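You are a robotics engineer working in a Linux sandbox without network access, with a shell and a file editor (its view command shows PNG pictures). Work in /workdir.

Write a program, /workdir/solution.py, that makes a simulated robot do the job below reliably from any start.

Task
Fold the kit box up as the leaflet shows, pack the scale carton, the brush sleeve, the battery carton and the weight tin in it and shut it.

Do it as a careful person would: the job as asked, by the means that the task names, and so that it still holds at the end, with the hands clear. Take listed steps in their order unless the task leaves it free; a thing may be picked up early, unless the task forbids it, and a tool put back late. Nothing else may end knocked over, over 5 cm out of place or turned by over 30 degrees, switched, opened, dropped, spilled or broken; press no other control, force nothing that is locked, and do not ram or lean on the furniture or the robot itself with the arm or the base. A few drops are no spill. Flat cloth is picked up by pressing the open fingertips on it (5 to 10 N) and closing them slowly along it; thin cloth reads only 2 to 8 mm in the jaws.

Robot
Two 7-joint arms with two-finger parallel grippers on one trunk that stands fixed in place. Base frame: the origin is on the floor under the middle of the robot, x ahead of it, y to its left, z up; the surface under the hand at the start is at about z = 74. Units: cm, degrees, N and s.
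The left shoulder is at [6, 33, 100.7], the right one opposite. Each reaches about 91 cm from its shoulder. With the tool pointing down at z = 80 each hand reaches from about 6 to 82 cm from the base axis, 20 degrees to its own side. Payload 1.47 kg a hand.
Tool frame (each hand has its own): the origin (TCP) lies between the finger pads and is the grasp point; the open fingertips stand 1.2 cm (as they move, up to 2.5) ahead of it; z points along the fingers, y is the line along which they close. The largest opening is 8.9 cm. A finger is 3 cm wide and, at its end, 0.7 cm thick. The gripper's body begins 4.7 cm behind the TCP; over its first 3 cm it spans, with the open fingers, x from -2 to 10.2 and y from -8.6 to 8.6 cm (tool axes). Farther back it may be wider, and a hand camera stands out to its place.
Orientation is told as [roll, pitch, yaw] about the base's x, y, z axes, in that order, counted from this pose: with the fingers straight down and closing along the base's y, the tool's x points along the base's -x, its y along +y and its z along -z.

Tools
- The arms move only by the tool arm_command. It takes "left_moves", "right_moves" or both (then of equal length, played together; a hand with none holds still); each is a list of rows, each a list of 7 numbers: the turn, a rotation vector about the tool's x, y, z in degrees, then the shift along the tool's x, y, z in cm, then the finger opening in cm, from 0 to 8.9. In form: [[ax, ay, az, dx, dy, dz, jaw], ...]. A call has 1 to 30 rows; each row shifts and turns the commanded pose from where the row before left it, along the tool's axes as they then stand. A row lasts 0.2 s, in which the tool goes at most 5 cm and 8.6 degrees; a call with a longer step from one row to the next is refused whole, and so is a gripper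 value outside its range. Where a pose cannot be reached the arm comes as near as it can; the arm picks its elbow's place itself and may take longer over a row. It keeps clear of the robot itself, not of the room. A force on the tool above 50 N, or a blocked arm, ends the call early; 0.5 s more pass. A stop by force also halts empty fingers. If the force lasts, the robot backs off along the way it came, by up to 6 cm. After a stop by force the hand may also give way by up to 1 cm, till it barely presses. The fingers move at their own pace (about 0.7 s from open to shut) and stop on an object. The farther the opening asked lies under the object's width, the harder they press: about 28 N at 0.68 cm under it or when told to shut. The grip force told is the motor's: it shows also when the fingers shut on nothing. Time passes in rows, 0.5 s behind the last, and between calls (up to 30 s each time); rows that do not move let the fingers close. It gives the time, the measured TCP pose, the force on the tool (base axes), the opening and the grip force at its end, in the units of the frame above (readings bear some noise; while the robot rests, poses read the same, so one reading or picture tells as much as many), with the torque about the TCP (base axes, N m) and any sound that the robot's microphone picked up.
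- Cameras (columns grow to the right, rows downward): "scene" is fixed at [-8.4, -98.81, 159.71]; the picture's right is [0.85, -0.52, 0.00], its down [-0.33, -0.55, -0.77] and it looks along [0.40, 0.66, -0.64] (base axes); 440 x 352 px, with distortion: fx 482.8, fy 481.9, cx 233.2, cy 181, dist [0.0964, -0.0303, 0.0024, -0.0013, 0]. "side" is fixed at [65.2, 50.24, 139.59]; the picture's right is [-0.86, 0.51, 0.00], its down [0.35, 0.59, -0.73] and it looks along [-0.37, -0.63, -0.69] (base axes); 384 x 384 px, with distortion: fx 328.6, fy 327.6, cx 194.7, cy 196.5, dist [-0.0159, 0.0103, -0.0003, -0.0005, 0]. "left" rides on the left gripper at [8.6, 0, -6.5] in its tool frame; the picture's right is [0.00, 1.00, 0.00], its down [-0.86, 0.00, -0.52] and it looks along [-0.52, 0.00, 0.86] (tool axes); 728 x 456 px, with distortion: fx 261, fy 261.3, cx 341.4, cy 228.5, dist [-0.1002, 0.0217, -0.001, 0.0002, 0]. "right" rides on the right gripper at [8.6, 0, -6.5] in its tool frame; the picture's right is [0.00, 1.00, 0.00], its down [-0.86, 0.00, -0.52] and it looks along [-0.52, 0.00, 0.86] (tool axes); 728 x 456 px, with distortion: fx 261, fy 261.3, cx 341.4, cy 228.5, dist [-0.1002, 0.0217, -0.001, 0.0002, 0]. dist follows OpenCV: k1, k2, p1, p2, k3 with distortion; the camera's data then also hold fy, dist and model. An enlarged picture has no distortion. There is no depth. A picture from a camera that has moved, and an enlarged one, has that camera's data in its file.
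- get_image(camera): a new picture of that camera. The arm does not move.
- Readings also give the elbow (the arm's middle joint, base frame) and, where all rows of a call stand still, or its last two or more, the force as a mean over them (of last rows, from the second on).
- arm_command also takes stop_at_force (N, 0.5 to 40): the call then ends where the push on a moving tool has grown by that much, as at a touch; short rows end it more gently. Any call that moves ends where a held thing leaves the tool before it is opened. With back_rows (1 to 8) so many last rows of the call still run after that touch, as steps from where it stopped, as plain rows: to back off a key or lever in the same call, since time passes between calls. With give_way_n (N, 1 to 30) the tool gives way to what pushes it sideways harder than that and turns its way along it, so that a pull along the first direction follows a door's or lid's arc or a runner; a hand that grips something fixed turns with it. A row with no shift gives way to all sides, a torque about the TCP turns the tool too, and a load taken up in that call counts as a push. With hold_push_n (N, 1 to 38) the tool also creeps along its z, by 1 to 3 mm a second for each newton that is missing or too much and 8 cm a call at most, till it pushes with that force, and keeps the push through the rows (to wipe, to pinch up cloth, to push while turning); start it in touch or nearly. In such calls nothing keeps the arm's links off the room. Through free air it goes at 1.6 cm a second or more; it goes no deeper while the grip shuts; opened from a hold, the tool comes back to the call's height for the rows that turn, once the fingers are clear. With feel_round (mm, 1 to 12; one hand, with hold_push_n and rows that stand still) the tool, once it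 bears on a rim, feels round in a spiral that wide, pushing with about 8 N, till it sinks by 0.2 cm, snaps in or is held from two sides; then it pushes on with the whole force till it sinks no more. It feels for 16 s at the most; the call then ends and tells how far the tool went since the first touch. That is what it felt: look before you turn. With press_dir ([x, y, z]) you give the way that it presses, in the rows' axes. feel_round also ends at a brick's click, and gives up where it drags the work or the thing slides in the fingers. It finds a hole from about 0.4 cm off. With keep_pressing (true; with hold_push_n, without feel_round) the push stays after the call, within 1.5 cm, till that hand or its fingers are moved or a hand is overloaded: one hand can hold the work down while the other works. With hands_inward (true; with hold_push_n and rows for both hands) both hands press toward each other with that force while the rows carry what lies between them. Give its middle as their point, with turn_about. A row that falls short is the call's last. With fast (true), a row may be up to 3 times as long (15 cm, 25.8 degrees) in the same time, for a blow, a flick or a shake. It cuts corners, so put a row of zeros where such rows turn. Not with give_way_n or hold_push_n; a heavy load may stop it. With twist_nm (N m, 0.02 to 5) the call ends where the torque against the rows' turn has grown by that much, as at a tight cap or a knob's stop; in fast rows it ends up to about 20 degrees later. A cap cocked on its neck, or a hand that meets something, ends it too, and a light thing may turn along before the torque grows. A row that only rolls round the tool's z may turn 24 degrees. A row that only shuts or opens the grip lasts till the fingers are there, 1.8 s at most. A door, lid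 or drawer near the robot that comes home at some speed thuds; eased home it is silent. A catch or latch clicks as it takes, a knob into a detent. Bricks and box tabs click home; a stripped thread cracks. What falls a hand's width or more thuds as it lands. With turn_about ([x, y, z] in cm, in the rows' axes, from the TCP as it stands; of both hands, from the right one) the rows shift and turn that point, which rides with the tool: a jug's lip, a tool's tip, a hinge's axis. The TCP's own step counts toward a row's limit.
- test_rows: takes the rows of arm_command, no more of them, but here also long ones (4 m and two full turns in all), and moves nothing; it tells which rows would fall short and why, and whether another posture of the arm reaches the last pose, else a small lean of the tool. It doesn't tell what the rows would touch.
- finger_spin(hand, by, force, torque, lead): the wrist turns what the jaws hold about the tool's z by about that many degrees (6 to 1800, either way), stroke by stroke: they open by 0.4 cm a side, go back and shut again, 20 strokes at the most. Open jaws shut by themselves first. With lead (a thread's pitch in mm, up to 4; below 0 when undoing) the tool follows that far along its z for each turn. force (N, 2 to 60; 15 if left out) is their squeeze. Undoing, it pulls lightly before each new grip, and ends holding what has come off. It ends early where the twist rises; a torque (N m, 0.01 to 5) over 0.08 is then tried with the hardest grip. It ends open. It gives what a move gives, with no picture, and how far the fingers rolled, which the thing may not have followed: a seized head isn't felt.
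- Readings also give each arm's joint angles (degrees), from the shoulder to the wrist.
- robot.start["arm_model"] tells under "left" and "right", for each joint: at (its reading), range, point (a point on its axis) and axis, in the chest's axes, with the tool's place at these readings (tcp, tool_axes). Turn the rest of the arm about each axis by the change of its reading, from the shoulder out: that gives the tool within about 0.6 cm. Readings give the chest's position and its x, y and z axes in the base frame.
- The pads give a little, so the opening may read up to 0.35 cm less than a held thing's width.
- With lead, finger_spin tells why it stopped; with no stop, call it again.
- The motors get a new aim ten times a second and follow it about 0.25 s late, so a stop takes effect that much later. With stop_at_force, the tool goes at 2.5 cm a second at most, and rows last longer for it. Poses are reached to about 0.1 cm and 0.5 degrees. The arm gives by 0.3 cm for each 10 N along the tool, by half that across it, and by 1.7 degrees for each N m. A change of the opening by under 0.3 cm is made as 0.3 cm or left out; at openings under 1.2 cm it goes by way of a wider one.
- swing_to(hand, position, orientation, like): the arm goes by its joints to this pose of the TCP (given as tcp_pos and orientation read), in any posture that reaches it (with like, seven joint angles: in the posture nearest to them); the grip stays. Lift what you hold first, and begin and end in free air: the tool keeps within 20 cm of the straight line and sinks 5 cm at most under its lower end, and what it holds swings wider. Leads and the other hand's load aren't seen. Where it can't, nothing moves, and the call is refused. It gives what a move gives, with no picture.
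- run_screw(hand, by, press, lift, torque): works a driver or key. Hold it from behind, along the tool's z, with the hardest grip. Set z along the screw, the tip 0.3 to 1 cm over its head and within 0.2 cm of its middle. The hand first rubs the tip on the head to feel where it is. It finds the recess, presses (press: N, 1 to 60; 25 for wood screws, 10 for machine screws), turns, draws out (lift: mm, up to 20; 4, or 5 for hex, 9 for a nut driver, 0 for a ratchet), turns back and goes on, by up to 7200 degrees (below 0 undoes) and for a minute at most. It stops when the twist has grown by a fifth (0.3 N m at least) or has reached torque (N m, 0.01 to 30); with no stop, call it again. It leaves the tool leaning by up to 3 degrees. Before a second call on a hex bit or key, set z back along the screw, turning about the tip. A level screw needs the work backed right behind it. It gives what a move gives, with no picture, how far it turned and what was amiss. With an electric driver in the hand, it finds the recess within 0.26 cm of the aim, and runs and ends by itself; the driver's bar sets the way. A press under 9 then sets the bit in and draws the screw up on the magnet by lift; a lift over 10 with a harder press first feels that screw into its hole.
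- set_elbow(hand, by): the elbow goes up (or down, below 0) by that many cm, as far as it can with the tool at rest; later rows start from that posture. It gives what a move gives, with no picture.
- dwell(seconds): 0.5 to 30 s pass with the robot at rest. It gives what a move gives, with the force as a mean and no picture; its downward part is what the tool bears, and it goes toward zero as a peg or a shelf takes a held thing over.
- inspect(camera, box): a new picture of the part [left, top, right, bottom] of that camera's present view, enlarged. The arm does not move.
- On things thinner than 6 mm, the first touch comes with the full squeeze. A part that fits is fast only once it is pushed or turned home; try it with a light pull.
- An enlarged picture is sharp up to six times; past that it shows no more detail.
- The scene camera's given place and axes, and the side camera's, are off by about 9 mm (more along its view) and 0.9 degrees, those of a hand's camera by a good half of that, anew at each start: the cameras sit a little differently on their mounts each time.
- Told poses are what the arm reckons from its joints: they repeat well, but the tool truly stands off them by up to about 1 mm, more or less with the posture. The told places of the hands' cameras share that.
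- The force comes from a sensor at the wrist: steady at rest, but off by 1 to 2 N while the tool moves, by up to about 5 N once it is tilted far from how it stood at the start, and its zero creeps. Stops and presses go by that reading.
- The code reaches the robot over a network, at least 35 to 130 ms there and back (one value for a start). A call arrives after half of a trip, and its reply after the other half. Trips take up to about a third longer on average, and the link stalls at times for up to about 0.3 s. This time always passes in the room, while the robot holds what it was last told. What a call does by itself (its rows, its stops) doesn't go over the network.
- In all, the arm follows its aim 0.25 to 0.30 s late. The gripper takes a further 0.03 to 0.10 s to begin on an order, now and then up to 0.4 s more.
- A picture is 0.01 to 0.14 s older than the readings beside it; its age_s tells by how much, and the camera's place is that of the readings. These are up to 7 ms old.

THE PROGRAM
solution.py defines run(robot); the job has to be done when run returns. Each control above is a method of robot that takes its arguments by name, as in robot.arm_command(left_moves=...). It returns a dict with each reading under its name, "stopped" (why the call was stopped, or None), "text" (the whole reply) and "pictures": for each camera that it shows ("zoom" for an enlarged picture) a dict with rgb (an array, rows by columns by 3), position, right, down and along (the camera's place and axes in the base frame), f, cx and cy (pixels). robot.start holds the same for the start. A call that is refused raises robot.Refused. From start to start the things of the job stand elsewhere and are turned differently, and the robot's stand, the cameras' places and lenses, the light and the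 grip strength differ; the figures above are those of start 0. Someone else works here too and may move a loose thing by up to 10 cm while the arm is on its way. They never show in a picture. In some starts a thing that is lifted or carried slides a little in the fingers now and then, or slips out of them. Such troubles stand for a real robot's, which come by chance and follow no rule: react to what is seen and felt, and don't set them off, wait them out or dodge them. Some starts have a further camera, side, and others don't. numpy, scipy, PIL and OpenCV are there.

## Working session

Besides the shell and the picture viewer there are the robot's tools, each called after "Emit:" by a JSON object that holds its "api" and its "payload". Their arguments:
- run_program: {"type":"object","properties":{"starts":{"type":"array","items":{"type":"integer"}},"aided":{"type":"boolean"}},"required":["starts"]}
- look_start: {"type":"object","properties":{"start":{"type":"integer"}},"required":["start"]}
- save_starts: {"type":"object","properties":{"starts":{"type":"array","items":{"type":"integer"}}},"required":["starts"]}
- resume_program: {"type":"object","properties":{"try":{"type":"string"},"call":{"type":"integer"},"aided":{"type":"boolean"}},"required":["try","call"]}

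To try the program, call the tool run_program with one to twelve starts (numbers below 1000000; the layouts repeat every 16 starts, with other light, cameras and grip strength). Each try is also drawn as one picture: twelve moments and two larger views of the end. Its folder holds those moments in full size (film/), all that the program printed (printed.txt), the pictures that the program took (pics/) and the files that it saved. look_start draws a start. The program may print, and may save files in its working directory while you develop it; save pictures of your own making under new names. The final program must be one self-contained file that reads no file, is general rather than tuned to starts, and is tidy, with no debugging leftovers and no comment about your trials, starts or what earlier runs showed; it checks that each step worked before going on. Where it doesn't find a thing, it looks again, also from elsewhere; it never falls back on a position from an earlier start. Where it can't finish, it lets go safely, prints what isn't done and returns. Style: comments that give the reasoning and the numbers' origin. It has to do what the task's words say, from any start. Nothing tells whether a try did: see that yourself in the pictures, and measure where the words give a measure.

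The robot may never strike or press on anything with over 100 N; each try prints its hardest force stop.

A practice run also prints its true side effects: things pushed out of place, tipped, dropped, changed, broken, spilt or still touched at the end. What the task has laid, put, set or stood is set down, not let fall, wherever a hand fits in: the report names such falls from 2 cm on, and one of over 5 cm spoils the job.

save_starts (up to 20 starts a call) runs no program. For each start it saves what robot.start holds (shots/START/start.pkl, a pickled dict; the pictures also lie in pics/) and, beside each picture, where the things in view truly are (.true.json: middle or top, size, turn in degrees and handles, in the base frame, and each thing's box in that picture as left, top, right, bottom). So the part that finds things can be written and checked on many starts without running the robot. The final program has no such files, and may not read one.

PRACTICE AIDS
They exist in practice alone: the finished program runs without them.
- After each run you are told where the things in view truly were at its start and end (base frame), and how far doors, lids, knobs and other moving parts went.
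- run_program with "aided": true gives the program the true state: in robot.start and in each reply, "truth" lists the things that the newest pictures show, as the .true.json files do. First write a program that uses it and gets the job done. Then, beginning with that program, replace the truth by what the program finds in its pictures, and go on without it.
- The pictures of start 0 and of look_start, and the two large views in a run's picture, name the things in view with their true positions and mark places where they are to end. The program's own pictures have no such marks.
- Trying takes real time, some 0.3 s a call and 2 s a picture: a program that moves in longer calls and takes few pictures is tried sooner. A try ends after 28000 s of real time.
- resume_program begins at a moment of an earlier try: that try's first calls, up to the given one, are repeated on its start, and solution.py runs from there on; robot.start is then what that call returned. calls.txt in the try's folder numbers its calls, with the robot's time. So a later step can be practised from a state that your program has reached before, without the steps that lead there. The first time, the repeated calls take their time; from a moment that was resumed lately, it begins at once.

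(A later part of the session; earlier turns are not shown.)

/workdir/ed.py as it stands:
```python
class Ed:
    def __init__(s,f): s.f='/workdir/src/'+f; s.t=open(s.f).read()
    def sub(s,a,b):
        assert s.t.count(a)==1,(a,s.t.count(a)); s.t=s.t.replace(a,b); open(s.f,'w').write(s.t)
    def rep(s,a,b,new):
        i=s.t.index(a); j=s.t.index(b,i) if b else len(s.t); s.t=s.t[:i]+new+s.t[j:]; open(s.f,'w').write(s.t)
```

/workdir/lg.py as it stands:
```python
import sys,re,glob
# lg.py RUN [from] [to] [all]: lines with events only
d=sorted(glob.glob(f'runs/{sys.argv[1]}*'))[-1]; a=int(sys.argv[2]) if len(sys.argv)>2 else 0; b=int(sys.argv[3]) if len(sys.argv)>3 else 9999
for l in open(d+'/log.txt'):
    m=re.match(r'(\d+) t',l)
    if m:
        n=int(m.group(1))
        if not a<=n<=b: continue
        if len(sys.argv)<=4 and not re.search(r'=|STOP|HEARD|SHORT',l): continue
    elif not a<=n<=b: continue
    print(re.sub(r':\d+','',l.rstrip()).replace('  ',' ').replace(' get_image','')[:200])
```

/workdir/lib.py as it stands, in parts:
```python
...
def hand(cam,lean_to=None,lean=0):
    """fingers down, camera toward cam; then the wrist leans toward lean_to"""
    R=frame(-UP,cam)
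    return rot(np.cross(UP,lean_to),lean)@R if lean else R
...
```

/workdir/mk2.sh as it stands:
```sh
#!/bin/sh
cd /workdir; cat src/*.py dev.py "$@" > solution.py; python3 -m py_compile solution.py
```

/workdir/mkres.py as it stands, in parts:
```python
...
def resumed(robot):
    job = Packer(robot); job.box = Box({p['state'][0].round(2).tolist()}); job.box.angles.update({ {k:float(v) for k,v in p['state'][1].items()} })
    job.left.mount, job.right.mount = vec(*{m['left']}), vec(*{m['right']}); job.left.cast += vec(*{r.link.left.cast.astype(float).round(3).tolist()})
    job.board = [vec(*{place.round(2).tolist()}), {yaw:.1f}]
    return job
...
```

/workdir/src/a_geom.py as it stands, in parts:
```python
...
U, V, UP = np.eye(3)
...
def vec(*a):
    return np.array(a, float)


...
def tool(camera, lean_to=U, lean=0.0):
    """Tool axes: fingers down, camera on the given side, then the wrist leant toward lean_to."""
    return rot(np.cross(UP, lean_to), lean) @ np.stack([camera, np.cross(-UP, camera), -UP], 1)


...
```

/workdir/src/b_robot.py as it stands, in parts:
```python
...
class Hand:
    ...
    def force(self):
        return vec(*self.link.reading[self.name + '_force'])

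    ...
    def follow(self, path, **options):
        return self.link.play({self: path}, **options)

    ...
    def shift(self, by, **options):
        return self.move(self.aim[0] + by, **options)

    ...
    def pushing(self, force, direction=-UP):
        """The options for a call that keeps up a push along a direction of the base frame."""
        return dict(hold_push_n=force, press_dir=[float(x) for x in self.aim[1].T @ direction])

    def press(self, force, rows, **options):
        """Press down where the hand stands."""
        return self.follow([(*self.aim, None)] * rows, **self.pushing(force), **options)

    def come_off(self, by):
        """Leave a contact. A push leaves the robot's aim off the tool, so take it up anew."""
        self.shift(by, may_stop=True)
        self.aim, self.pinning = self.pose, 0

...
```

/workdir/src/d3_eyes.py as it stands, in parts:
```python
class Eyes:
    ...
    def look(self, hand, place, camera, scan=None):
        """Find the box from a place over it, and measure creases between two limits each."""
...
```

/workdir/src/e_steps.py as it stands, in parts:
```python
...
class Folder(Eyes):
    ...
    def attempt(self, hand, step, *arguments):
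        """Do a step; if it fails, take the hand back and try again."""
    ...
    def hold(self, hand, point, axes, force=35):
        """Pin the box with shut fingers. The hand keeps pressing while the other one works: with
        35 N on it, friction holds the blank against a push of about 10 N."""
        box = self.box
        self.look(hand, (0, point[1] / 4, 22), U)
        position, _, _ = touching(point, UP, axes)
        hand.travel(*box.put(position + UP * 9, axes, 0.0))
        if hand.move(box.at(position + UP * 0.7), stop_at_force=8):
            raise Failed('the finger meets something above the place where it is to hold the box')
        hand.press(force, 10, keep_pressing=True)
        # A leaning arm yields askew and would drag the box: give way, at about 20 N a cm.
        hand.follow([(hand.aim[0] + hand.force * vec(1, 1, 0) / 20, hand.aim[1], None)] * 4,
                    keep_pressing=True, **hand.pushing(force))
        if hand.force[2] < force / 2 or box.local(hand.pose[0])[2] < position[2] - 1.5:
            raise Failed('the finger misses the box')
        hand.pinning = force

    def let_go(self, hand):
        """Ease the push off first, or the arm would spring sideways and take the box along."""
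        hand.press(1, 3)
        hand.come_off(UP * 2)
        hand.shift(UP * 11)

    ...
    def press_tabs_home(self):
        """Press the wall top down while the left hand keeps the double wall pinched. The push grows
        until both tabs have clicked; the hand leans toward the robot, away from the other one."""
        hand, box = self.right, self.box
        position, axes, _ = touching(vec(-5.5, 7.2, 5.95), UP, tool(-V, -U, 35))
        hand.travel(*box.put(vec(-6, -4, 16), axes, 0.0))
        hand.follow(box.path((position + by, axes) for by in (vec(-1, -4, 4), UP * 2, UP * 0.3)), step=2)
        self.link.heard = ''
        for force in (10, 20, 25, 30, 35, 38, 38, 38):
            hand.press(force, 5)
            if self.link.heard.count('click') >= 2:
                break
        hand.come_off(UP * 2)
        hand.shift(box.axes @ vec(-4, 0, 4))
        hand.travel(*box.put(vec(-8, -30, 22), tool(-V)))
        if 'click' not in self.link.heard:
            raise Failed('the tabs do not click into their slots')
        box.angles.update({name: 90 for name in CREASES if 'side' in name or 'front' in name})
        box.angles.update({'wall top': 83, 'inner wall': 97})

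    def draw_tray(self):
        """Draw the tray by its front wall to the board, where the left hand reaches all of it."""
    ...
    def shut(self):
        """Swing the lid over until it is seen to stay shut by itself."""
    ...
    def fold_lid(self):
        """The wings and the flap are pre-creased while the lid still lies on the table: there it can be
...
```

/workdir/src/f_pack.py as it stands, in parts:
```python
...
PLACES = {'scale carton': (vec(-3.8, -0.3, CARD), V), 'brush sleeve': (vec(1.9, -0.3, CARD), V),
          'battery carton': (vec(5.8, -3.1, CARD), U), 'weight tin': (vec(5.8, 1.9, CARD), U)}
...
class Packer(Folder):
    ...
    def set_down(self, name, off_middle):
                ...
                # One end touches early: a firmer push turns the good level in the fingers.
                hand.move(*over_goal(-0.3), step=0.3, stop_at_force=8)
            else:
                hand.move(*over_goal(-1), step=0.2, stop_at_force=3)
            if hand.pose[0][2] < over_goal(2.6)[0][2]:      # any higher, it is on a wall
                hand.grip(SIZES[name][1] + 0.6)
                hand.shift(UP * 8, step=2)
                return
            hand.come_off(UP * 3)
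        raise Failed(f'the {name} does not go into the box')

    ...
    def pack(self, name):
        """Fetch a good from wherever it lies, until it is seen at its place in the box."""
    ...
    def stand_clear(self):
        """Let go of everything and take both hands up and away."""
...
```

```bash
cd /workdir; for r in 074_start208 074_start205 074_start207 068_start200 068_start201 068_start204 064_start7 064_start21 064_start26 062_start18 062_start20 061_start17; do echo "== $r"; python3 lg.py $r 200 320 all | grep -B3 -A0 "roll_front_wall\|HEARD\|draw_tray" | grep "see\|HEARD\|draw_tray\|roll_front" | tail -7 | sed 's/J\[[^]]*\]//g' | cut -c1-150; done
```

```text
== 074_start208
262 t537 roll_front_wall L(3.6 6.5 6.1) F(2 -10 11) w2.39 
263 t543 roll_front_wall dwell L(3.6 7.2 5.4) F(2 -4 2) w1.01  R(-0.0 -6.2 2.3) F(-1 -2 35) w0.0 
294 t593 press_tabs_home R(-6.3 7.5 7.8) F(-6 -8 38) w0.0  HEARD click, click
299 t600 draw_tray L(3.5 7.5 5.1) F(1 1 0) w0.97 
300 t602 draw_tray L(3.9 16.9 5.1) F(0 1 -1) w0.97 
301 t603 draw_tray L(3.6 7.4 5.1) F(0 1 -1) w3.97 
302 t605 draw_tray L(3.6 7.4 14.2) F(-0 1 -1) w3.97 
== 074_start205
258 t533 roll_front_wall L(3.6 6.5 6.3) F(-0 -8 15) w2.56 
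259 t539 roll_front_wall dwell L(3.6 7.1 5.5) F(2 -2 6) w1.15  R(0.2 -6.3 2.4) F(-2 -3 36) w0.0 
269 t556 press_tabs_home R(-6.4 7.3 7.8) F(-7 -5 28) w0.0  HEARD click, click
274 t563 draw_tray L(3.6 7.4 5.2) F(-1 0 3) w0.97 
275 t566 draw_tray L(3.6 17.3 5.2) F(-1 1 0) w0.97 
276 t567 draw_tray L(3.5 7.4 5.2) F(-0 -0 0) w3.97 
277 t568 draw_tray L(3.5 7.4 14.2) F(-0 -0 0) w3.97 
== 074_start207
272 t575 roll_front_wall L(3.7 6.6 6.1) F(-1 -6 16) w2.56 
273 t580 roll_front_wall dwell L(3.7 7.2 5.5) F(2 1 7) w1.27  R(0.1 -6.2 2.4) F(-0 -4 35) w0.0 
282 t598 press_tabs_home R(-6.3 7.3 7.8) F(-7 -3 23) w0.0  HEARD click, click
287 t604 draw_tray L(3.6 7.3 5.1) F(0 -0 0) w0.97 
288 t608 draw_tray L(3.6 17.4 5.1) F(0 -0 1) w0.97 
289 t609 draw_tray L(3.6 7.4 5.1) F(-0 0 0) w3.95 
290 t610 draw_tray L(3.5 7.5 14.1) F(-0 -0 0) w3.95 
== 068_start200
252 t524 roll_front_wall L(3.5 6.9 5.6) F(1 -7 6) w1.47
253 t530 roll_front_wall dwell L(3.5 7.1 5.3) F(1 -4 4) w0.99 R(-0.0 -6.1 2.4) F(1 -3 33) w0.0
263 t547 press_tabs_home R(-6.3 7.4 7.8) F(-6 -8 31) w0.0 HEARD click, click
268 t554 draw_tray L(3.5 7.5 5.0) F(0 -0 1) w0.96
269 t557 draw_tray L(4.0 17.7 5.0) F(-0 -0 1) w0.96
270 t558 draw_tray L(3.5 7.4 5.1) F(-0 -0 1) w3.96
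271 t560 draw_tray L(3.6 7.4 14.1) F(0 1 1) w3.96
== 068_start201
267 t553 roll_front_wall L(3.5 6.7 5.7) F(2 -8 5) w1.69
268 t559 roll_front_wall dwell L(3.5 7.1 5.3) F(0 -4 3) w0.99 R(-0.2 -6.2 2.4) F(-1 -2 35) w0.0
278 t577 press_tabs_home R(-6.3 7.2 7.8) F(-7 -4 29) w0.0 HEARD click, click
283 t586 draw_tray L(3.6 7.4 5.1) F(-0 0 -0) w0.96
284 t589 draw_tray L(3.2 16.9 5.0) F(0 -0 -0) w0.96
285 t590 draw_tray L(3.5 7.4 5.0) F(0 0 -0) w3.95
286 t591 draw_tray L(3.5 7.4 13.9) F(-0 -0 -0) w3.95
== 068_start204
252 t520 roll_front_wall L(3.5 6.5 6.1) F(-0 -6 14) w2.44
253 t525 roll_front_wall dwell L(3.5 7.2 5.5) F(2 -1 5) w1.08 R(0.1 -6.3 2.4) F(-1 -2 35) w0.0
262 t541 press_tabs_home R(-6.3 7.2 7.8) F(-6 -4 25) w0.0 HEARD click, click
267 t549 draw_tray L(3.4 7.4 5.2) F(-0 1 5) w0.96
268 t552 draw_tray L(3.8 17.8 5.2) F(-0 -2 4) w0.96
269 t555 draw_tray L(3.3 7.3 5.2) F(0 -1 0) w3.96
270 t556 draw_tray L(3.4 7.5 14.1) F(1 -1 -0) w3.96
== 064_start7
262 t560 press_tabs_home R(-6.3 7.3 7.8) F(-7 -3 25) w0.0 wt=80 iw=100 nside=89 fside=89 fbe=85 box=45.7,-17.1,1/1 HEARD click, click
267 t566 draw_tray L(3.6 7.5 5.1) F(-1 1 2) w0.96
268 t570 draw_tray L(3.8 17.2 5.1) F(-0 -1 2) w0.96 box=45.7,-7.2,1
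269 t571 draw_tray L(3.6 7.5 5.0) F(-1 -0 -1) w4.0 wt=79 box=45.7,-7.2,2
270 t572 draw_tray L(3.6 7.6 8.9) F(-0 -0 -1) w4.0
271 t573 draw_tray L(3.6 7.5 8.9) F(-0 0 -1) w0.0
272 t578 draw_tray L(3.9 7.1 8.1) F(-12 6 38) w0.0 fw=91 wt=88 iw=92 box=46,-7.3,1
== 064_start21
264 t563 press_tabs_home R(-6.5 7.3 7.7) F(-6 -6 25) w0.0 wt=80 iw=100 bw=-1 nside=89 fside=89 HEARD click, click
269 t569 draw_tray L(3.6 7.1 5.5) F(1 2 4) w0.96
270 t572 draw_tray L(3.2 17.2 5.5) F(1 -2 4) w0.96 box=44.3,-10.3,-3
271 t574 draw_tray L(3.6 6.9 5.5) F(0 1 -0) w4.0 wt=79
272 t575 draw_tray L(3.6 7.3 8.9) F(0 1 -0) w4.0
273 t576 draw_tray L(3.6 7.3 8.9) F(0 0 -0) w0.0
274 t581 draw_tray L(3.9 6.9 8.2) F(-11 7 38) w0.0 fw=91 nfe=91 ffe=91 box=44.6,-10.5,-3
== 064_start26
276 t562 press_tabs_home R(-6.4 7.3 7.8) F(-6 -5 23) w0.0 wt=80 iw=100 nside=89 fside=89 HEARD click, click
281 t568 draw_tray L(3.6 7.5 5.1) F(0 -0 3) w0.97
282 t572 draw_tray L(3.2 17.3 5.1) F(0 -2 4) w0.97 box=42,-5.2,-2
283 t574 draw_tray L(3.4 7.3 5.1) F(-0 -0 0) w3.97 wt=79
284 t575 draw_tray L(3.5 7.6 8.9) F(-1 0 -0) w3.97
285 t576 draw_tray L(3.4 7.5 8.9) F(-0 0 -0) w0.0
286 t580 draw_tray L(3.8 7.1 8.2) F(-11 6 38) w0.0 fw=91 wt=81 iw=98 nfe=91 ffe=91 box=42.3,-5.3,-2
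== 062_start18
259 t549 press_tabs_home R(-6.4 7.3 7.8) F(-8 -3 25) w0.0 wt=80 iw=100 nside=89 fside=89 HEARD click, click
264 t557 draw_tray L(3.5 7.3 5.1) F(0 -0 2) w0.96
265 t561 draw_tray L(3.8 17.8 5.1) F(-0 -2 3) w0.96 box=47.7,-4.4,1
266 t562 draw_tray L(3.5 7.3 5.0) F(0 -1 0) w3.96 wt=79 box=47.7,-4.4,2
267 t563 draw_tray L(3.4 7.3 8.8) F(0 0 -1) w3.96
268 t564 draw_tray L(3.5 7.2 8.9) F(0 -1 -0) w0.0
269 t568 draw_tray L(3.8 6.9 8.2) F(-12 5 37) w0.0 wt=91 iw=89 box=47.8,-4.4,1
== 062_start20
261 t552 press_tabs_home R(-6.4 7.4 7.8) F(-6 -4 29) w0.0 wt=80 iw=100 HEARD click, click
266 t560 draw_tray L(3.6 7.4 5.1) F(-0 -0 0) w0.95
267 t563 draw_tray L(3.4 16.8 5.1) F(0 -0 0) w0.95 box=45.5,-2.2,0
268 t564 draw_tray L(3.5 7.4 5.1) F(-0 -0 0) w3.96 wt=79
269 t565 draw_tray L(3.5 7.5 9.0) F(-0 -0 -0) w3.96
270 t566 draw_tray L(3.5 7.4 9.1) F(-0 -0 0) w0.0
271 t570 draw_tray L(3.7 7.1 8.2) F(-12 6 38) w0.0 wt=90 iw=90 box=45.8,-2.3,-1
== 061_start17
259 t534 press_tabs_home R(-6.4 7.4 7.8) F(-7 -5 25) w0.0 wt=80 iw=100 nside=89 fside=89 box=45.3,-18.2,0/1 HEARD click, click
264 t541 draw_tray L(3.5 7.3 5.2) F(-1 -1 3) w0.96
265 t544 draw_tray L(3.6 17.4 5.2) F(-0 -2 4) w0.96 box=45.3,-8.1,1
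266 t546 draw_tray L(3.5 7.3 5.2) F(0 -0 0) w3.95 wt=79 box=45.3,-8,1
267 t547 draw_tray L(3.4 7.4 8.9) F(-0 0 0) w3.95
268 t548 draw_tray L(3.4 7.4 9.0) F(-0 -0 0) w0.0
269 t551 draw_tray L(3.6 7.0 8.2) F(-9 4 29) w0.0 wt=83 iw=96 box=45.5,-8.1,1
```

```bash
cd /workdir; cp -r src src_074; python3 - <<'E'
from ed import Ed
e=Ed('b_robot.py')
e.sub('''    def come_off(self, by):''','''    def press_true(self, force, sideways=0, **options):
        """A leaning arm yields askew and drags what it presses. Give way to that, at about 20 N
        a cm, until only this sideways push is left."""
        position = self.aim[0] + (self.force * vec(1, 1, 0) + sideways) / 20
        self.follow([(position, self.aim[1], None)] * 4, **self.pushing(force), **options)

    def come_off(self, by):''')
e=Ed('e_steps.py')
e.rep("        # A leaning arm yields askew and would drag","        if hand.force[2] < force / 2","        hand.press_true(force, keep_pressing=True)\n")
e.sub("tool(-V, -U, 35))","tool(-V, -U, 22))")
e.sub("""            hand.press(force, 5)
""","""            hand.press(force, 4)
            # The wall top turns about its outer edge, so a slight inward drag adds to the leverage.
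            hand.press_true(force, box.axes @ -V * force / 7)
""")
E
cat mkres.py; python3 mkres.py 074_start206 269; python3 lg.py 074_start208 260 268 all | cut -c1-120
```

```text
# mkres.py RUN CALL : prints a resumed(robot) function for resuming at that picture call (works for unaided runs too)
from off import *
r=Run(sys.argv[1]); n=int(sys.argv[2]); p=r.ps[max(k for k in r.ps if k<=n)]
ns=[k for k,q in r.ps.items() if q['tag'].startswith('view_from') and q['hand']=='left']
first=min(k for k,q in r.ps.items() if q['state'])
balance(Box(r.ps[first]['state'][0]),[r.view(k) for k in ns])
m={q['hand']:q['mount'].round(3).tolist() for q in r.ps.values()}
_,place,yaw=find_thing(r.view(first),'board',vec(46,16,0),16,lambda _:TABLE)
print(f'''

def resumed(robot):
    job = Packer(robot); job.box = Box({p['state'][0].round(2).tolist()}); job.box.angles.update({ {k:float(v) for k,v in p['state'][1].items()} })
    job.left.mount, job.right.mount = vec(*{m['left']}), vec(*{m['right']}); job.left.cast += vec(*{r.link.left.cast.astype(float).round(3).tolist()})
    job.board = [vec(*{place.round(2).tolist()}), {yaw:.1f}]
    return job
''')


def resumed(robot):
    job = Packer(robot); job.box = Box([44.39, -24.48, -0.56]); job.box.angles.update({'front wall': 28.0, 'wall top': 7.0, 'inner wall': 65.0, 'back wall': 0.0, 'lid': 0.0, 'flap': 0.0, 'near side': 83.0, 'near wing': 0.0, 'near front ear': 80.0, 'near back ear': 86.0, 'far side': 80.0, 'far wing': 0.0, 'far front ear': 80.0, 'far back ear': 87.0})
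    job.left.mount, job.right.mount = vec(*[-0.099, 0.279, -0.51, -0.262, 0.026, 0.103]), vec(*[0.088, -0.269, 0.231, 0.844, -0.018, 0.667]); job.left.cast += vec(*[0.031, 0.0, -0.036])
    job.board = [vec(*[49.93, 8.04, 74.0]), 167.0]
    return job

260 t533 roll_front_wall L(3.5 6.8 6.5) F(-0 2 6) w3.57 J[79 38 -47 108 62 60 -2]
261 t535 roll_front_wall L(3.6 6.2 6.2) F(2 -9 11) w3.13 J[82 46 -50 96 48 68 15]
262 t537 roll_front_wall L(3.6 6.5 6.1) F(2 -10 11) w2.39 J[83 48 -52 95 47 70 16]
263 t543 roll_front_wall dwell L(3.6 7.2 5.4) F(2 -4 2) w1.01 J[82 48 -52 95 47 70 16] R(-0.0 -6.2 2.3) F(-1 -2 35) w0.0
264 t545 let_go R(-0.6 -6.0 2.4) F(2 -1 2) w0.0 J[9 13 -6 146 70 47 -60]
265 t546 let_go R(-0.9 -6.0 4.3) F(-0 -0 -0) w0.0 J[9 9 -6 147 66 48 -56]
266 t547 let_go R(-0.9 -6.0 15.2) F(-0 -0 -1) w0.0 J[8 -10 -8 148 51 57 -36]
267 t552 press_tabs_home R(-6.0 -4.1 15.9) F(-0 0 -0) w0.0 J[9 -46 37 176 14 15 118]
268 t553 press_tabs_home R(-6.0 -3.9 16.1) F(0 -0 -0) w0.0 J[9 -46 37 176 14 16 118]
```

```bash
cd /workdir; python3 mkres.py 074_start206 269 | sed 's/44.39, -24.48, -0.56/44.6, -24.6, -1.5/' > exp/k1.py; cat >> exp/k1.py <<'E'
def run(robot):
    job = resumed(robot); left, right = job.left, job.right; left.jaw = 0.82
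    job.attempt(right, job.press_tabs_home); job.draw_tray(); job.attempt(left, job.flatten_wall_top)
    job.fold_lid()
    for name in PLACES: job.pack(name)
    job.shut(); job.stand_clear()
E
python3 mkres.py 074_start208 266 > exp/k2.py; grep "see 25[0-9]" runs/074_start208/log.txt; cat >> exp/k2.py <<'E'
def run(robot):
    job = resumed(robot); left, right = job.left, job.right; left.jaw = 0.82
    job.attempt(right, job.press_tabs_home); job.draw_tray(); job.attempt(left, job.flatten_wall_top)
    job.look(left, (0, 4, 18), U)
E
grep -o "Box(\[[^]]*\])" exp/k2.py; ./mk2.sh exp/k1.py
```

```text
  see 255 0.18 at 41.4,-13.8,1.9
Box([41.3, -13.79, 2.13])
```

Emit:
{"api": "resume_program", "payload": {"try": "074_start206", "call": 269, "aided": true}}

```text
start 206: the program ran to its end; ended at 1178 s after 342 calls; force stops 0; side effects: none; picture: runs/075_start206/film.png
truly, at the start (base frame, cm): kit box middle [38.4, -25.4, 74.1], turned 172.0 degrees; scale carton middle [40.5, 9.7, 75.9], turned 77.0 degrees; kit box inside top [38.4, -25.6, 74.3], turned 172.0 degrees; brush sleeve middle [48.3, 7.9, 75.7], turned 77.0 degrees; battery carton middle [53.9, 5.5, 75.7], turned 77.0 degrees; weight tin middle [60.6, 6.0, 75.8], turned 77.0 degrees; goods board middle [50.2, 7.4, 74.4], turned 77.0 degrees; kit box front wall middle [39.8, -15.2, 74.1], turned to -0.0 degrees (shut 90.0, open 0.0); kit box inner wall middle [40.6, -9.3, 74.1], turned to -0.0 degrees (shut 90.0, open 0.0); kit box wall top middle [40.2, -12.2, 74.1], turned to -0.0 degrees (shut 90.0, open 0.0); kit box left side middle [50.7, -27.0, 74.1], turned to 0.0 degrees (shut 90.0, open 0.0); kit box back wall middle [37.1, -35.6, 74.1], turned to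 -0.0 degrees (shut 90.0, open 0.0); kit box right side middle [26.2, -23.8, 74.1], turned to -0.0 degrees (shut 90.0, open 0.0); kit box left front ear middle [52.0, -16.9, 74.1], turned to -0.0 degrees (shut 90.0, open 0.0); kit box right front ear middle [27.6, -13.6, 74.1], turned to -0.0 degrees (shut 90.0, open 0.0); kit box left back ear middle [49.3, -37.2, 74.1], turned to 0.0 degrees (shut 90.0, open 0.0)
truly, at the end (base frame, cm): kit box middle [44.4, -12.7, 74.1], turned 177.0 degrees; scale carton middle [40.7, -12.5, 75.3], turned 87.0 degrees; kit box inside top [44.4, -12.9, 74.3], turned 177.0 degrees; brush sleeve middle [46.4, -12.9, 75.1], turned 88.0 degrees; battery carton middle [50.1, -16.3, 75.1], turned -3.0 degrees; weight tin middle [50.3, -11.2, 75.2], turned -15.0 degrees; kit box right back ear middle [37.4, -19.7, 76.8], turned to 89.5 degrees (shut 90.0, open 0.0); kit box back wall middle [44.1, -20.5, 76.8], turned to 87.6 degrees (shut 90.0, open 0.0); kit box lid middle [44.4, -13.4, 79.4], turned to 92.5 degrees (shut 90.0, open 0.0); kit box right lid wing middle [35.3, -12.7, 77.4], turned to 90.4 degrees (shut 90.0, open 0.0); kit box left back ear middle [50.8, -20.4, 76.8], turned to 89.5 degrees (shut 90.0, open 0.0); kit box right side middle [34.8, -12.3, 76.8], turned to 89.4 degrees (shut 90.0, open 0.0); kit box left lid wing middle [53.7, -13.5, 77.4], turned to 89.0 degrees (shut 90.0, open 0.0); kit box wall top middle [44.8, -5.4, 79.4], turned to 90.7 degrees (shut 90.0, open 0.0); kit box left side middle [54.1, -13.2, 76.8], turned to 89.4 degrees (shut 90.0, open 0.0); kit box lid flap middle [44.7, -6.2, 77.2], turned to 87.2 degrees (shut 90.0, open 0.0)
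truly, parts that move: kit box front wall turns from 90 (shut) to 0 (open) degrees: -0 at the start, -0 to 90.5 on the way, 89.5 at the end; kit box inner wall turns from 90 (shut) to 0 (open) degrees: -0 at the start, -2.1 to 122.3 on the way, 88.5 at the end; kit box wall top turns from 90 (shut) to 0 (open) degrees: -0 at the start, -0 to 92.4 on the way, 90.7 at the end; kit box left side turns from 90 (shut) to 0 (open) degrees: 0 at the start, 0 to 140 on the way, 89.4 at the end; kit box back wall turns from 90 (shut) to 0 (open) degrees: -0 at the start, -0.8 to 89.5 on the way, 87.6 at the end; kit box right side turns from 90 (shut) to 0 (open) degrees: -0 at the start, -0 to 144.8 on the way, 89.4 at the end; kit box left front ear turns from 90 (shut) to 0 (open) degrees: -0 at the start, -11.2 to 136.9 on the way, 89.6 at the end; kit box right front ear turns from 90 (shut) to 0 (open) degrees: -0 at the start, -24 to 138.5 on the way, 89.6 at the end
```

```bash
cd /workdir; head -32 runs/075_start206/log.txt | cut -c1-190; grep -n "PRINT\|SHORT\|STOP" runs/075_start206/log.txt | cut -c1-170; ./mk2.sh exp/k2.py
```

```text
1 t567 press_tabs_home:1183  R(-6.0 -4.0 16.1) F(-1 1 0) w0.0 J[-13 -42 28 169 27 30 83] fw=90 wt=58 iw=120 nside=88 nfe=90 nbe=87 fside=88 ffe=90 fbe=86 box=44.8,-24.7,-2 scale=40.5,9.7,75.
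2 t568 press_tabs_home:1183  R(-6.0 -4.0 16.1) F(-1 1 1) w0.0 J[-12 -42 28 169 27 30 83]
3 t570 press_tabs_home:1184  R(-5.9 7.2 8.7) F(-1 1 0) w0.0 J[-23 -21 62 165 24 10 108] wt=59
4 t572 press_tabs_home:1187  R(-5.9 7.2 8.2) F(-3 -1 10) w0.0 J[-25 -20 64 165 23 8 109] wt=60 iw=119 bw=-1 box=44.8,-24.7,-2/1
5 t573 press_tabs_home:1189  R(-5.9 7.2 8.2) F(1 -0 9) w0.0 J[-25 -20 64 165 24 7 109] bw=0 box=44.8,-24.7,-2
6 t574 press_tabs_home:1187  R(-5.9 7.2 8.0) F(-5 -1 17) w0.0 J[-26 -20 65 165 23 7 110] wt=73 iw=107 bw=-1 box=44.8,-24.7,-2/1
7 t576 press_tabs_home:1189  R(-5.9 7.2 8.0) F(-1 1 19) w0.0 J[-26 -19 65 166 23 5 110] wt=79 iw=102 bw=0 nside=89 fside=89 box=44.8,-24.6,-2
8 t577 press_tabs_home:1187  R(-5.9 7.2 7.9) F(-2 -0 22) w0.0 J[-26 -19 66 166 23 5 110] wt=81 iw=100 HEARD click, click
9 t579 press_tabs_home:1189  R(-5.9 7.2 7.9) F(-0 1 25) w0.0 J[-26 -19 65 166 24 5 110]
10 t579 press_tabs_home:1192  R(-6.5 6.7 8.7) F(-1 1 1) w0.0 J[-20 -22 60 166 26 10 107] box=44.7,-24.6,-2
11 t580 press_tabs_home:1193  R(-10.5 6.7 12.8) F(-1 1 1) w0.0 J[-2 -41 48 170 32 27 106] box=44.8,-24.6,-2
12 t584 press_tabs_home:1194  R(-8.0 -29.9 22.0) F(0 0 -0) w0.0 J[-35 -19 0 138 -0 62 56] box=44.8,-24.5,-2
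13 t586 press_tabs_home:1194  R(-8.0 -30.0 22.0) F(0 -0 -0) w0.0 J[-36 -19 -0 137 -0 62 56]
14 t586 draw_tray:1203  L(3.5 7.4 5.1) F(0 -1 3) w0.95 J[66 63 -38 56 42 81 29]
15 t590 draw_tray:1205  L(3.3 19.0 5.2) F(0 -0 1) w0.95 J[72 48 -43 88 40 70 15] box=44.8,-12.9,-2
16 t591 draw_tray:1207  L(3.6 7.5 5.2) F(1 -0 1) w3.95 J[72 48 -43 88 40 70 15] wt=79
17 t592 draw_tray:1208  L(3.5 7.4 14.2) F(1 -0 1) w4.0 J[73 41 -47 84 35 80 19]
18 t594 look:803  L(0.2 1.7 21.5) F(1 0 0) w4.0 J[87 34 -52 85 27 75 32]
19 t594 look:803  L(-0.1 1.4 22.0) F(0 -0 0) w3.95 J[88 33 -52 85 27 74 31]
20 t594 view:733 get_image
  see 20 0.25 err -0.1,-0.1,0.5
21 t600 hold:896  L(0.0 6.7 17.2) F(0 -0 0) w0.0 J[100 44 -71 96 38 74 109]
22 t600 hold:896  L(-0.0 6.7 17.2) F(1 -0 0) w0.0 J[100 44 -71 96 38 74 110]
23 t604 hold:897  L(-0.0 6.8 8.9) F(1 -0 0) w0.0 J[97 48 -64 101 44 65 108]
24 t607 hold:899  L(0.0 6.5 7.9) F(-14 5 38) w0.0 J[96 49 -63 100 44 64 107] wt=91 iw=89 box=44.9,-12.9,-2
25 t608 hold:900  L(-0.0 6.6 7.9) F(-2 0 37) w0.0 J[98 49 -63 102 45 62 107] wt=92 nside=90 fside=90
26 t613 flatten_wall_top:1214 dwell L(-0.0 6.6 7.9) F(-1 -0 38) w0.0 J[98 49 -63 102 45 62 107] iw=88 box=44.9,-13,-2
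27 t614 let_go:907  L(-0.5 6.9 8.0) F(2 -1 5) w0.0 J[98 48 -63 103 44 63 108] wt=91 box=44.4,-12.7,-2
28 t615 let_go:908  L(-0.7 7.0 9.7) F(0 -1 0) w0.0 J[99 46 -64 102 42 64 108]
29 t616 let_go:909  L(-0.7 7.0 20.7) F(0 -1 0) w0.0 J[101 39 -72 94 34 77 112]
30 t620 look:803  L(-0.1 -4.2 22.0) F(1 -0 0) w0.0 J[80 42 -45 69 29 80 36]
31 t621 look:803  L(0.1 -4.3 21.9) F(1 -0 0) w0.0 J[81 42 -46 70 29 80 36]
245:217 t971 set_down:1453  L(-3.8 -0.1 3.2) F(1 -1 0) w5.57 J[91 45 -46 102 41 51 115] scale=40.7,-12.5,75.4,88,0 STOP row 9 (left hand): touch
280:243 t1008 set_down:1453  L(2.0 -0.1 3.6) F(1 -1 1) w2.16 J[82 50 -43 90 39 56 115] brush=46.4,-12.9,75.2,89,0 STOP row 9 (left hand): touch
315:269 t1043 set_down:1453  L(6.0 -3.3 3.6) F(1 -0 1) w2.41 J[65 53 -25 74 24 58 34] battery=50.1,-16.3,75.2,-2,0 STOP row 9 (left hand): touch
350:295 t1081 set_down:1453  L(6.0 1.8 3.6) F(1 -1 1) w4.17 J[64 46 -25 87 22 52 31] weight=50.3,-11.2,75.3,-15,0 STOP row 8 (left hand): touch
```

Emit:
{"api": "resume_program", "payload": {"try": "074_start208", "call": 266, "aided": true}}

```text
start 208: the program ran to its end; ended at 623 s after 42 calls; force stops 0; side effects: none; picture: runs/076_start208/film.png
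truly, at the start (base frame, cm): kit box middle [37.5, -12.6, 74.1], turned -176.0 degrees; scale carton middle [52.7, 16.9, 75.9], turned -87.0 degrees; kit box inside top [37.5, -12.8, 74.3], turned -176.0 degrees; brush sleeve middle [44.7, 16.5, 75.7], turned -87.0 degrees; battery carton middle [38.6, 17.2, 75.7], turned -87.0 degrees; weight tin middle [32.2, 14.9, 75.8], turned -87.0 degrees; kit box left side middle [49.8, -11.8, 74.1], turned to 0.0 degrees (shut 90.0, open 0.0); kit box left back ear middle [50.5, -22.0, 74.1], turned to 0.0 degrees (shut 90.0, open 0.0); kit box back wall middle [38.2, -22.9, 74.1], turned to -0.0 degrees (shut 90.0, open 0.0); kit box left front ear middle [49.0, -1.5, 74.1], turned to -0.0 degrees (shut 90.0, open 0.0); kit box front wall middle [36.7, -2.3, 74.1], turned to -0.0 degrees (shut 90.0, open 0.0); kit box wall top middle [36.5, 0.7, 74.1], turned to -0.0 degrees (shut 90.0, open 0.0); kit box inner wall middle [36.3, 3.6, 74.1], turned to -0.0 degrees (shut 90.0, open 0.0); kit box right side middle [25.2, -13.5, 74.1], turned to 0.0 degrees (shut 90.0, open 0.0); leaflet middle [71.8, -10.2, 87.3], turned -88.0 degrees; kit box left lid wing middle [50.1, -32.2, 74.1], turned to 0.0 degrees (shut 90.0, open 0.0)
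truly, at the end (base frame, cm): kit box middle [41.2, -3.6, 74.2], turned -178.0 degrees; scale carton middle [52.7, 16.9, 75.9], turned -87.0 degrees; kit box inside top [41.2, -3.7, 74.3], turned -178.0 degrees; brush sleeve middle [44.7, 16.5, 75.7], turned -87.0 degrees; battery carton middle [38.6, 17.2, 75.7], turned -87.0 degrees; weight tin middle [32.2, 14.9, 75.8], turned -87.0 degrees; kit box wall top middle [40.9, 3.8, 79.4], turned to 91.7 degrees (shut 90.0, open 0.0); kit box inner wall middle [40.9, 3.4, 76.8], turned to 87.5 degrees (shut 90.0, open 0.0); kit box front wall middle [40.9, 4.1, 76.8], turned to 89.5 degrees (shut 90.0, open 0.0); kit box left front ear middle [47.6, 4.1, 76.8], turned to 89.6 degrees (shut 90.0, open 0.0); kit box right front ear middle [34.1, 3.5, 76.8], turned to 89.6 degrees (shut 90.0, open 0.0); kit box left side middle [50.8, -3.2, 76.8], turned to 89.6 degrees (shut 90.0, open 0.0); kit box right side middle [31.5, -3.9, 76.8], turned to 89.6 degrees (shut 90.0, open 0.0); kit box left back ear middle [48.2, -10.8, 76.8], turned to 86.3 degrees (shut 90.0, open 0.0); kit box right back ear middle [34.8, -11.3, 76.8], turned to 86.5 degrees (shut 90.0, open 0.0); kit box back wall middle [41.6, -13.9, 74.2], turned to -0.0 degrees (shut 90.0, open 0.0)
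truly, parts that move: kit box left side turns from 90 (shut) to 0 (open) degrees: 0 at the start, 0 to 141 on the way, 89.6 at the end; kit box left back ear turns from 90 (shut) to 0 (open) degrees: 0 at the start, -13.1 to 145.9 on the way, 86.3 at the end; kit box back wall turns from 90 (shut) to 0 (open) degrees: -0 at the start, -0.9 to -0 on the way, -0 at the end; kit box left front ear turns from 90 (shut) to 0 (open) degrees: -0 at the start, -13.2 to 139.4 on the way, 89.6 at the end; kit box front wall turns from 90 (shut) to 0 (open) degrees: -0 at the start, -0 to 90.5 on the way, 89.5 at the end; kit box wall top turns from 90 (shut) to 0 (open) degrees: -0 at the start, -0 to 92.9 on the way, 91.7 at the end; kit box inner wall turns from 90 (shut) to 0 (open) degrees: -0 at the start, -1.2 to 121.3 on the way, 87.5 at the end; kit box right side turns from 90 (shut) to 0 (open) degrees: 0 at the start, 0 to 145.2 on the way, 89.6 at the end
```

```bash
cd /workdir; head -32 runs/076_start208/log.txt | cut -c1-190
```

```text
1 t551 press_tabs_home:1183  R(-5.9 -4.0 15.9) F(-1 0 -1) w0.0 J[-7 -47 46 166 37 35 94] fw=90 wt=60 iw=120 nside=88 nfe=90 nbe=86 fside=88 ffe=90 fbe=86 box=41.5,-13.8,2 scale=52.7,16.9,75.
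2 t552 press_tabs_home:1183  R(-6.0 -4.0 16.0) F(0 0 -0) w0.0 J[-7 -47 46 166 36 36 95]
3 t554 press_tabs_home:1184  R(-5.9 7.2 8.7) F(-1 0 -0) w0.0 J[-28 -29 85 156 36 18 114]
4 t556 press_tabs_home:1187  R(-5.9 7.2 8.2) F(-3 -1 8) w0.0 J[-30 -28 87 156 36 16 114] iw=119
5 t557 press_tabs_home:1189  R(-5.9 7.2 8.2) F(-1 -0 12) w0.0 J[-30 -28 87 156 36 16 114]
6 t558 press_tabs_home:1187  R(-5.9 7.3 8.1) F(-4 -3 20) w0.0 J[-30 -28 87 156 36 16 115] wt=61 bw=-1 box=41.5,-13.8,2/1
7 t560 press_tabs_home:1189  R(-5.9 7.2 8.1) F(0 0 20) w0.0 J[-29 -28 87 156 36 15 114] bw=0 box=41.5,-13.8,2
8 t561 press_tabs_home:1187  R(-6.0 7.2 8.1) F(-1 -1 24) w0.0 J[-29 -28 87 156 36 15 114]
9 t562 press_tabs_home:1189  R(-6.0 7.2 8.1) F(-0 2 26) w0.0 J[-29 -27 87 157 37 14 114] iw=118
10 t564 press_tabs_home:1187  R(-6.0 7.2 8.1) F(-2 1 30) w0.0 J[-29 -27 87 157 37 14 114] wt=62
11 t565 press_tabs_home:1189  R(-6.0 7.2 8.1) F(1 2 31) w0.0 J[-29 -27 87 157 37 13 114] wt=63 iw=117
12 t567 press_tabs_home:1187  R(-6.0 7.2 8.0) F(-0 1 34) w0.0 J[-29 -27 88 157 37 13 114] wt=68 iw=112
13 t568 press_tabs_home:1189  R(-6.0 7.1 8.0) F(-2 3 35) w0.0 J[-29 -27 88 157 37 13 114] wt=75 iw=105 nside=89 fside=89
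14 t569 press_tabs_home:1187  R(-6.0 7.1 7.9) F(-3 2 39) w0.0 J[-30 -27 88 157 37 12 114] wt=80 iw=100 HEARD click, click
15 t571 press_tabs_home:1189  R(-6.0 7.1 7.9) F(1 5 37) w0.0 J[-29 -27 88 158 37 12 114]
16 t572 press_tabs_home:1192  R(-6.6 6.2 8.1) F(0 1 0) w0.0 J[-25 -28 83 158 37 16 113] box=41.5,-13.7,2
17 t572 press_tabs_home:1193  R(-10.7 6.2 12.2) F(0 1 -0) w0.0 J[-4 -42 67 161 40 31 115]
18 t576 press_tabs_home:1194  R(-8.0 -29.9 22.1) F(0 -0 -1) w0.0 J[-30 -33 7 148 4 65 63]
19 t578 press_tabs_home:1194  R(-8.0 -30.1 22.0) F(0 0 -1) w0.0 J[-30 -33 7 148 4 65 62]
20 t578 draw_tray:1203  L(3.6 7.4 5.1) F(1 1 -1) w0.97 J[82 48 -52 96 47 70 16]
21 t582 draw_tray:1205  L(3.9 17.4 5.2) F(1 1 -1) w0.97 J[84 40 -57 112 44 64 7] box=41.4,-3.7,2
22 t583 draw_tray:1207  L(3.5 7.5 5.2) F(1 1 -1) w3.97 J[84 40 -57 112 44 64 7] wt=79
23 t584 draw_tray:1208  L(3.5 7.4 14.2) F(0 0 -1) w3.97 J[90 31 -65 109 35 73 13]
24 t585 look:803  L(-0.0 1.8 21.9) F(1 0 -0) w3.97 J[116 23 -80 110 25 68 29]
25 t586 look:803  L(-0.1 1.4 22.0) F(0 1 -0) w3.97 J[115 24 -79 110 25 68 29]
26 t588 look:805  L(-1.3 1.5 32.0) F(1 0 -0) w8.84 J[123 20 -89 98 20 82 33]
27 t591 look:805 swing_to
28 t594 look:806  L(0.2 1.6 21.9) F(0 0 -0) w8.84 J[16 7 30 111 -4 63 50]
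29 t596 look:806  L(-0.0 1.4 22.0) F(0 0 -0) w8.84 J[16 7 30 111 -4 63 50]
30 t596 view:733 get_image
  see 30 0.22 err 0.0,-0.2,0.1
31 t601 hold:896  L(-0.1 6.7 17.2) F(-0 1 -1) w0.0 J[20 5 23 120 -6 59 138]
```

```bash
cd /workdir; python3 - <<'E'
from ed import Ed
e=Ed('e_steps.py')
e.sub("""        self.link.heard = ''
""","""        self.link.heard = ''
        # The inner wall has 0.3 to sink: a pinch that sinks farther draws it along and does not brake it.
        self.left.shift(UP * -0.6, step=0.2)
""")
e.sub("""        hand.come_off(UP * 2)
        hand.shift(box.axes @ vec(-4, 0, 4))""","""        hand.come_off(UP * 3)
        hand.shift(box.axes @ vec(-4, 0, 3))""")
E
./mk2.sh exp/k2.py
```

```text
(no output)
```

Emit:
{"api": "resume_program", "payload": {"try": "074_start208", "call": 266, "aided": true}}

```text
start 208: the program ran to its end; ended at 616 s after 39 calls; force stops 0; side effects: none; picture: runs/077_start208/film.png
truly, at the start (base frame, cm): kit box middle [37.5, -12.6, 74.1], turned -176.0 degrees; scale carton middle [52.7, 16.9, 75.9], turned -87.0 degrees; kit box inside top [37.5, -12.8, 74.3], turned -176.0 degrees; brush sleeve middle [44.7, 16.5, 75.7], turned -87.0 degrees; battery carton middle [38.6, 17.2, 75.7], turned -87.0 degrees; weight tin middle [32.2, 14.9, 75.8], turned -87.0 degrees; kit box left side middle [49.8, -11.8, 74.1], turned to 0.0 degrees (shut 90.0, open 0.0); kit box left back ear middle [50.5, -22.0, 74.1], turned to 0.0 degrees (shut 90.0, open 0.0); kit box back wall middle [38.2, -22.9, 74.1], turned to -0.0 degrees (shut 90.0, open 0.0); kit box left front ear middle [49.0, -1.5, 74.1], turned to -0.0 degrees (shut 90.0, open 0.0); kit box front wall middle [36.7, -2.3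, 74.1], turned to -0.0 degrees (shut 90.0, open 0.0); kit box wall top middle [36.5, 0.7, 74.1], turned to -0.0 degrees (shut 90.0, open 0.0); kit box inner wall middle [36.3, 3.6, 74.1], turned to -0.0 degrees (shut 90.0, open 0.0); kit box right side middle [25.2, -13.5, 74.1], turned to 0.0 degrees (shut 90.0, open 0.0); leaflet middle [71.8, -10.2, 87.3], turned -88.0 degrees; kit box left lid wing middle [50.1, -32.2, 74.1], turned to 0.0 degrees (shut 90.0, open 0.0)
truly, at the end (base frame, cm): kit box middle [41.1, -3.8, 74.2], turned -178.0 degrees; scale carton middle [52.7, 16.9, 75.9], turned -87.0 degrees; kit box inside top [41.1, -4.0, 74.3], turned -178.0 degrees; brush sleeve middle [44.7, 16.5, 75.7], turned -87.0 degrees; battery carton middle [38.6, 17.2, 75.7], turned -87.0 degrees; weight tin middle [32.2, 14.9, 75.8], turned -87.0 degrees; kit box wall top middle [40.8, 3.5, 79.4], turned to 91.5 degrees (shut 90.0, open 0.0); kit box inner wall middle [40.8, 3.1, 76.8], turned to 87.7 degrees (shut 90.0, open 0.0); kit box front wall middle [40.8, 3.8, 76.8], turned to 89.5 degrees (shut 90.0, open 0.0); kit box left front ear middle [47.6, 3.8, 76.8], turned to 89.6 degrees (shut 90.0, open 0.0); kit box right front ear middle [34.1, 3.2, 76.8], turned to 89.6 degrees (shut 90.0, open 0.0); kit box left side middle [50.8, -3.5, 76.8], turned to 89.6 degrees (shut 90.0, open 0.0); kit box right side middle [31.5, -4.2, 76.8], turned to 89.6 degrees (shut 90.0, open 0.0); kit box left back ear middle [48.1, -11.1, 76.8], turned to 86.3 degrees (shut 90.0, open 0.0); kit box right back ear middle [34.7, -11.6, 76.8], turned to 86.5 degrees (shut 90.0, open 0.0); kit box back wall middle [41.5, -14.2, 74.2], turned to -0.0 degrees (shut 90.0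, open 0.0)
truly, parts that move: kit box left side turns from 90 (shut) to 0 (open) degrees: 0 at the start, 0 to 89.6 on the way, 89.6 at the end; kit box left back ear turns from 90 (shut) to 0 (open) degrees: 0 at the start, 0 to 86.3 on the way, 86.3 at the end; kit box back wall turns from 90 (shut) to 0 (open) degrees: -0 at the start, -0.2 to -0 on the way, -0 at the end; kit box left front ear turns from 90 (shut) to 0 (open) degrees: -0 at the start, -0 to 90.1 on the way, 89.6 at the end; kit box front wall turns from 90 (shut) to 0 (open) degrees: -0 at the start, -0 to 90.6 on the way, 89.5 at the end; kit box wall top turns from 90 (shut) to 0 (open) degrees: -0 at the start, -0 to 92.7 on the way, 91.5 at the end; kit box inner wall turns from 90 (shut) to 0 (open) degrees: -0 at the start, -0 to 120 on the way, 87.7 at the end; kit box right side turns from 90 (shut) to 0 (open) degrees: 0 at the start, 0 to 89.6 on the way, 89.6 at the end
```

```bash
cd /workdir; head -22 runs/077_start208/log.txt | sed 's/J\[[^]]*\]//g' | cut -c1-150
```

```text
1 t551 press_tabs_home:1183  R(-5.9 -4.0 15.9) F(-1 0 -1) w0.0  fw=90 wt=60 iw=120 nside=88 nfe=90 nbe=86 fside=88 ffe=90 fbe=86 box=41.5,-13.8,2 scal
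2 t552 press_tabs_home:1183  R(-6.0 -4.0 16.0) F(0 0 -0) w0.0 
3 t554 press_tabs_home:1184  R(-6.0 7.2 8.7) F(0 0 -0) w0.0 
4 t555 press_tabs_home:1187  L(3.6 7.3 5.3) F(-3 3 14) w0.92 
5 t557 press_tabs_home:1189  R(-5.9 7.2 8.2) F(-3 -1 11) w0.0  iw=119
6 t558 press_tabs_home:1191  R(-5.9 7.2 8.2) F(0 1 10) w0.0  wt=61
7 t560 press_tabs_home:1189  R(-5.9 7.2 8.1) F(-2 -2 17) w0.0  iw=118
8 t561 press_tabs_home:1191  R(-5.9 7.2 8.1) F(-2 0 21) w0.0  wt=62 iw=117
9 t562 press_tabs_home:1189  R(-5.9 7.2 8.0) F(-3 -1 24) w0.0  wt=69 iw=111
10 t564 press_tabs_home:1191  R(-5.9 7.2 8.0) F(0 1 24) w0.0  wt=76 iw=105 nside=89 fside=89
11 t565 press_tabs_home:1189  R(-5.9 7.2 7.9) F(-2 -1 31) w0.0  wt=80 iw=100 HEARD click, click
12 t566 press_tabs_home:1191  R(-5.9 7.1 7.9) F(-1 1 32) w0.0  wt=81 iw=99
13 t567 press_tabs_home:1194  R(-6.4 6.3 9.6) F(-0 0 -0) w0.0 
14 t568 press_tabs_home:1195  R(-10.4 6.4 12.5) F(0 0 -1) w0.0 
15 t571 press_tabs_home:1196  R(-8.0 -30.0 22.1) F(0 0 -0) w0.0 
16 t572 press_tabs_home:1196  R(-7.9 -29.9 22.0) F(-0 -0 -0) w0.0 
17 t573 draw_tray:1205  L(3.7 7.3 5.1) F(-2 2 11) w0.97 
18 t576 draw_tray:1207  L(4.0 17.0 5.1) F(1 -2 8) w0.97  box=41.5,-4.2,2
19 t577 draw_tray:1209  L(3.6 7.1 5.1) F(1 1 -1) w3.97  wt=80 box=41.5,-4.1,2
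20 t578 draw_tray:1210  L(3.5 7.4 13.6) F(0 0 -1) w3.97 
21 t580 look:803  L(-0.0 1.7 22.0) F(0 0 -0) w3.97 
22 t582 look:803  L(-0.1 1.5 22.0) F(0 0 -1) w3.97 
```

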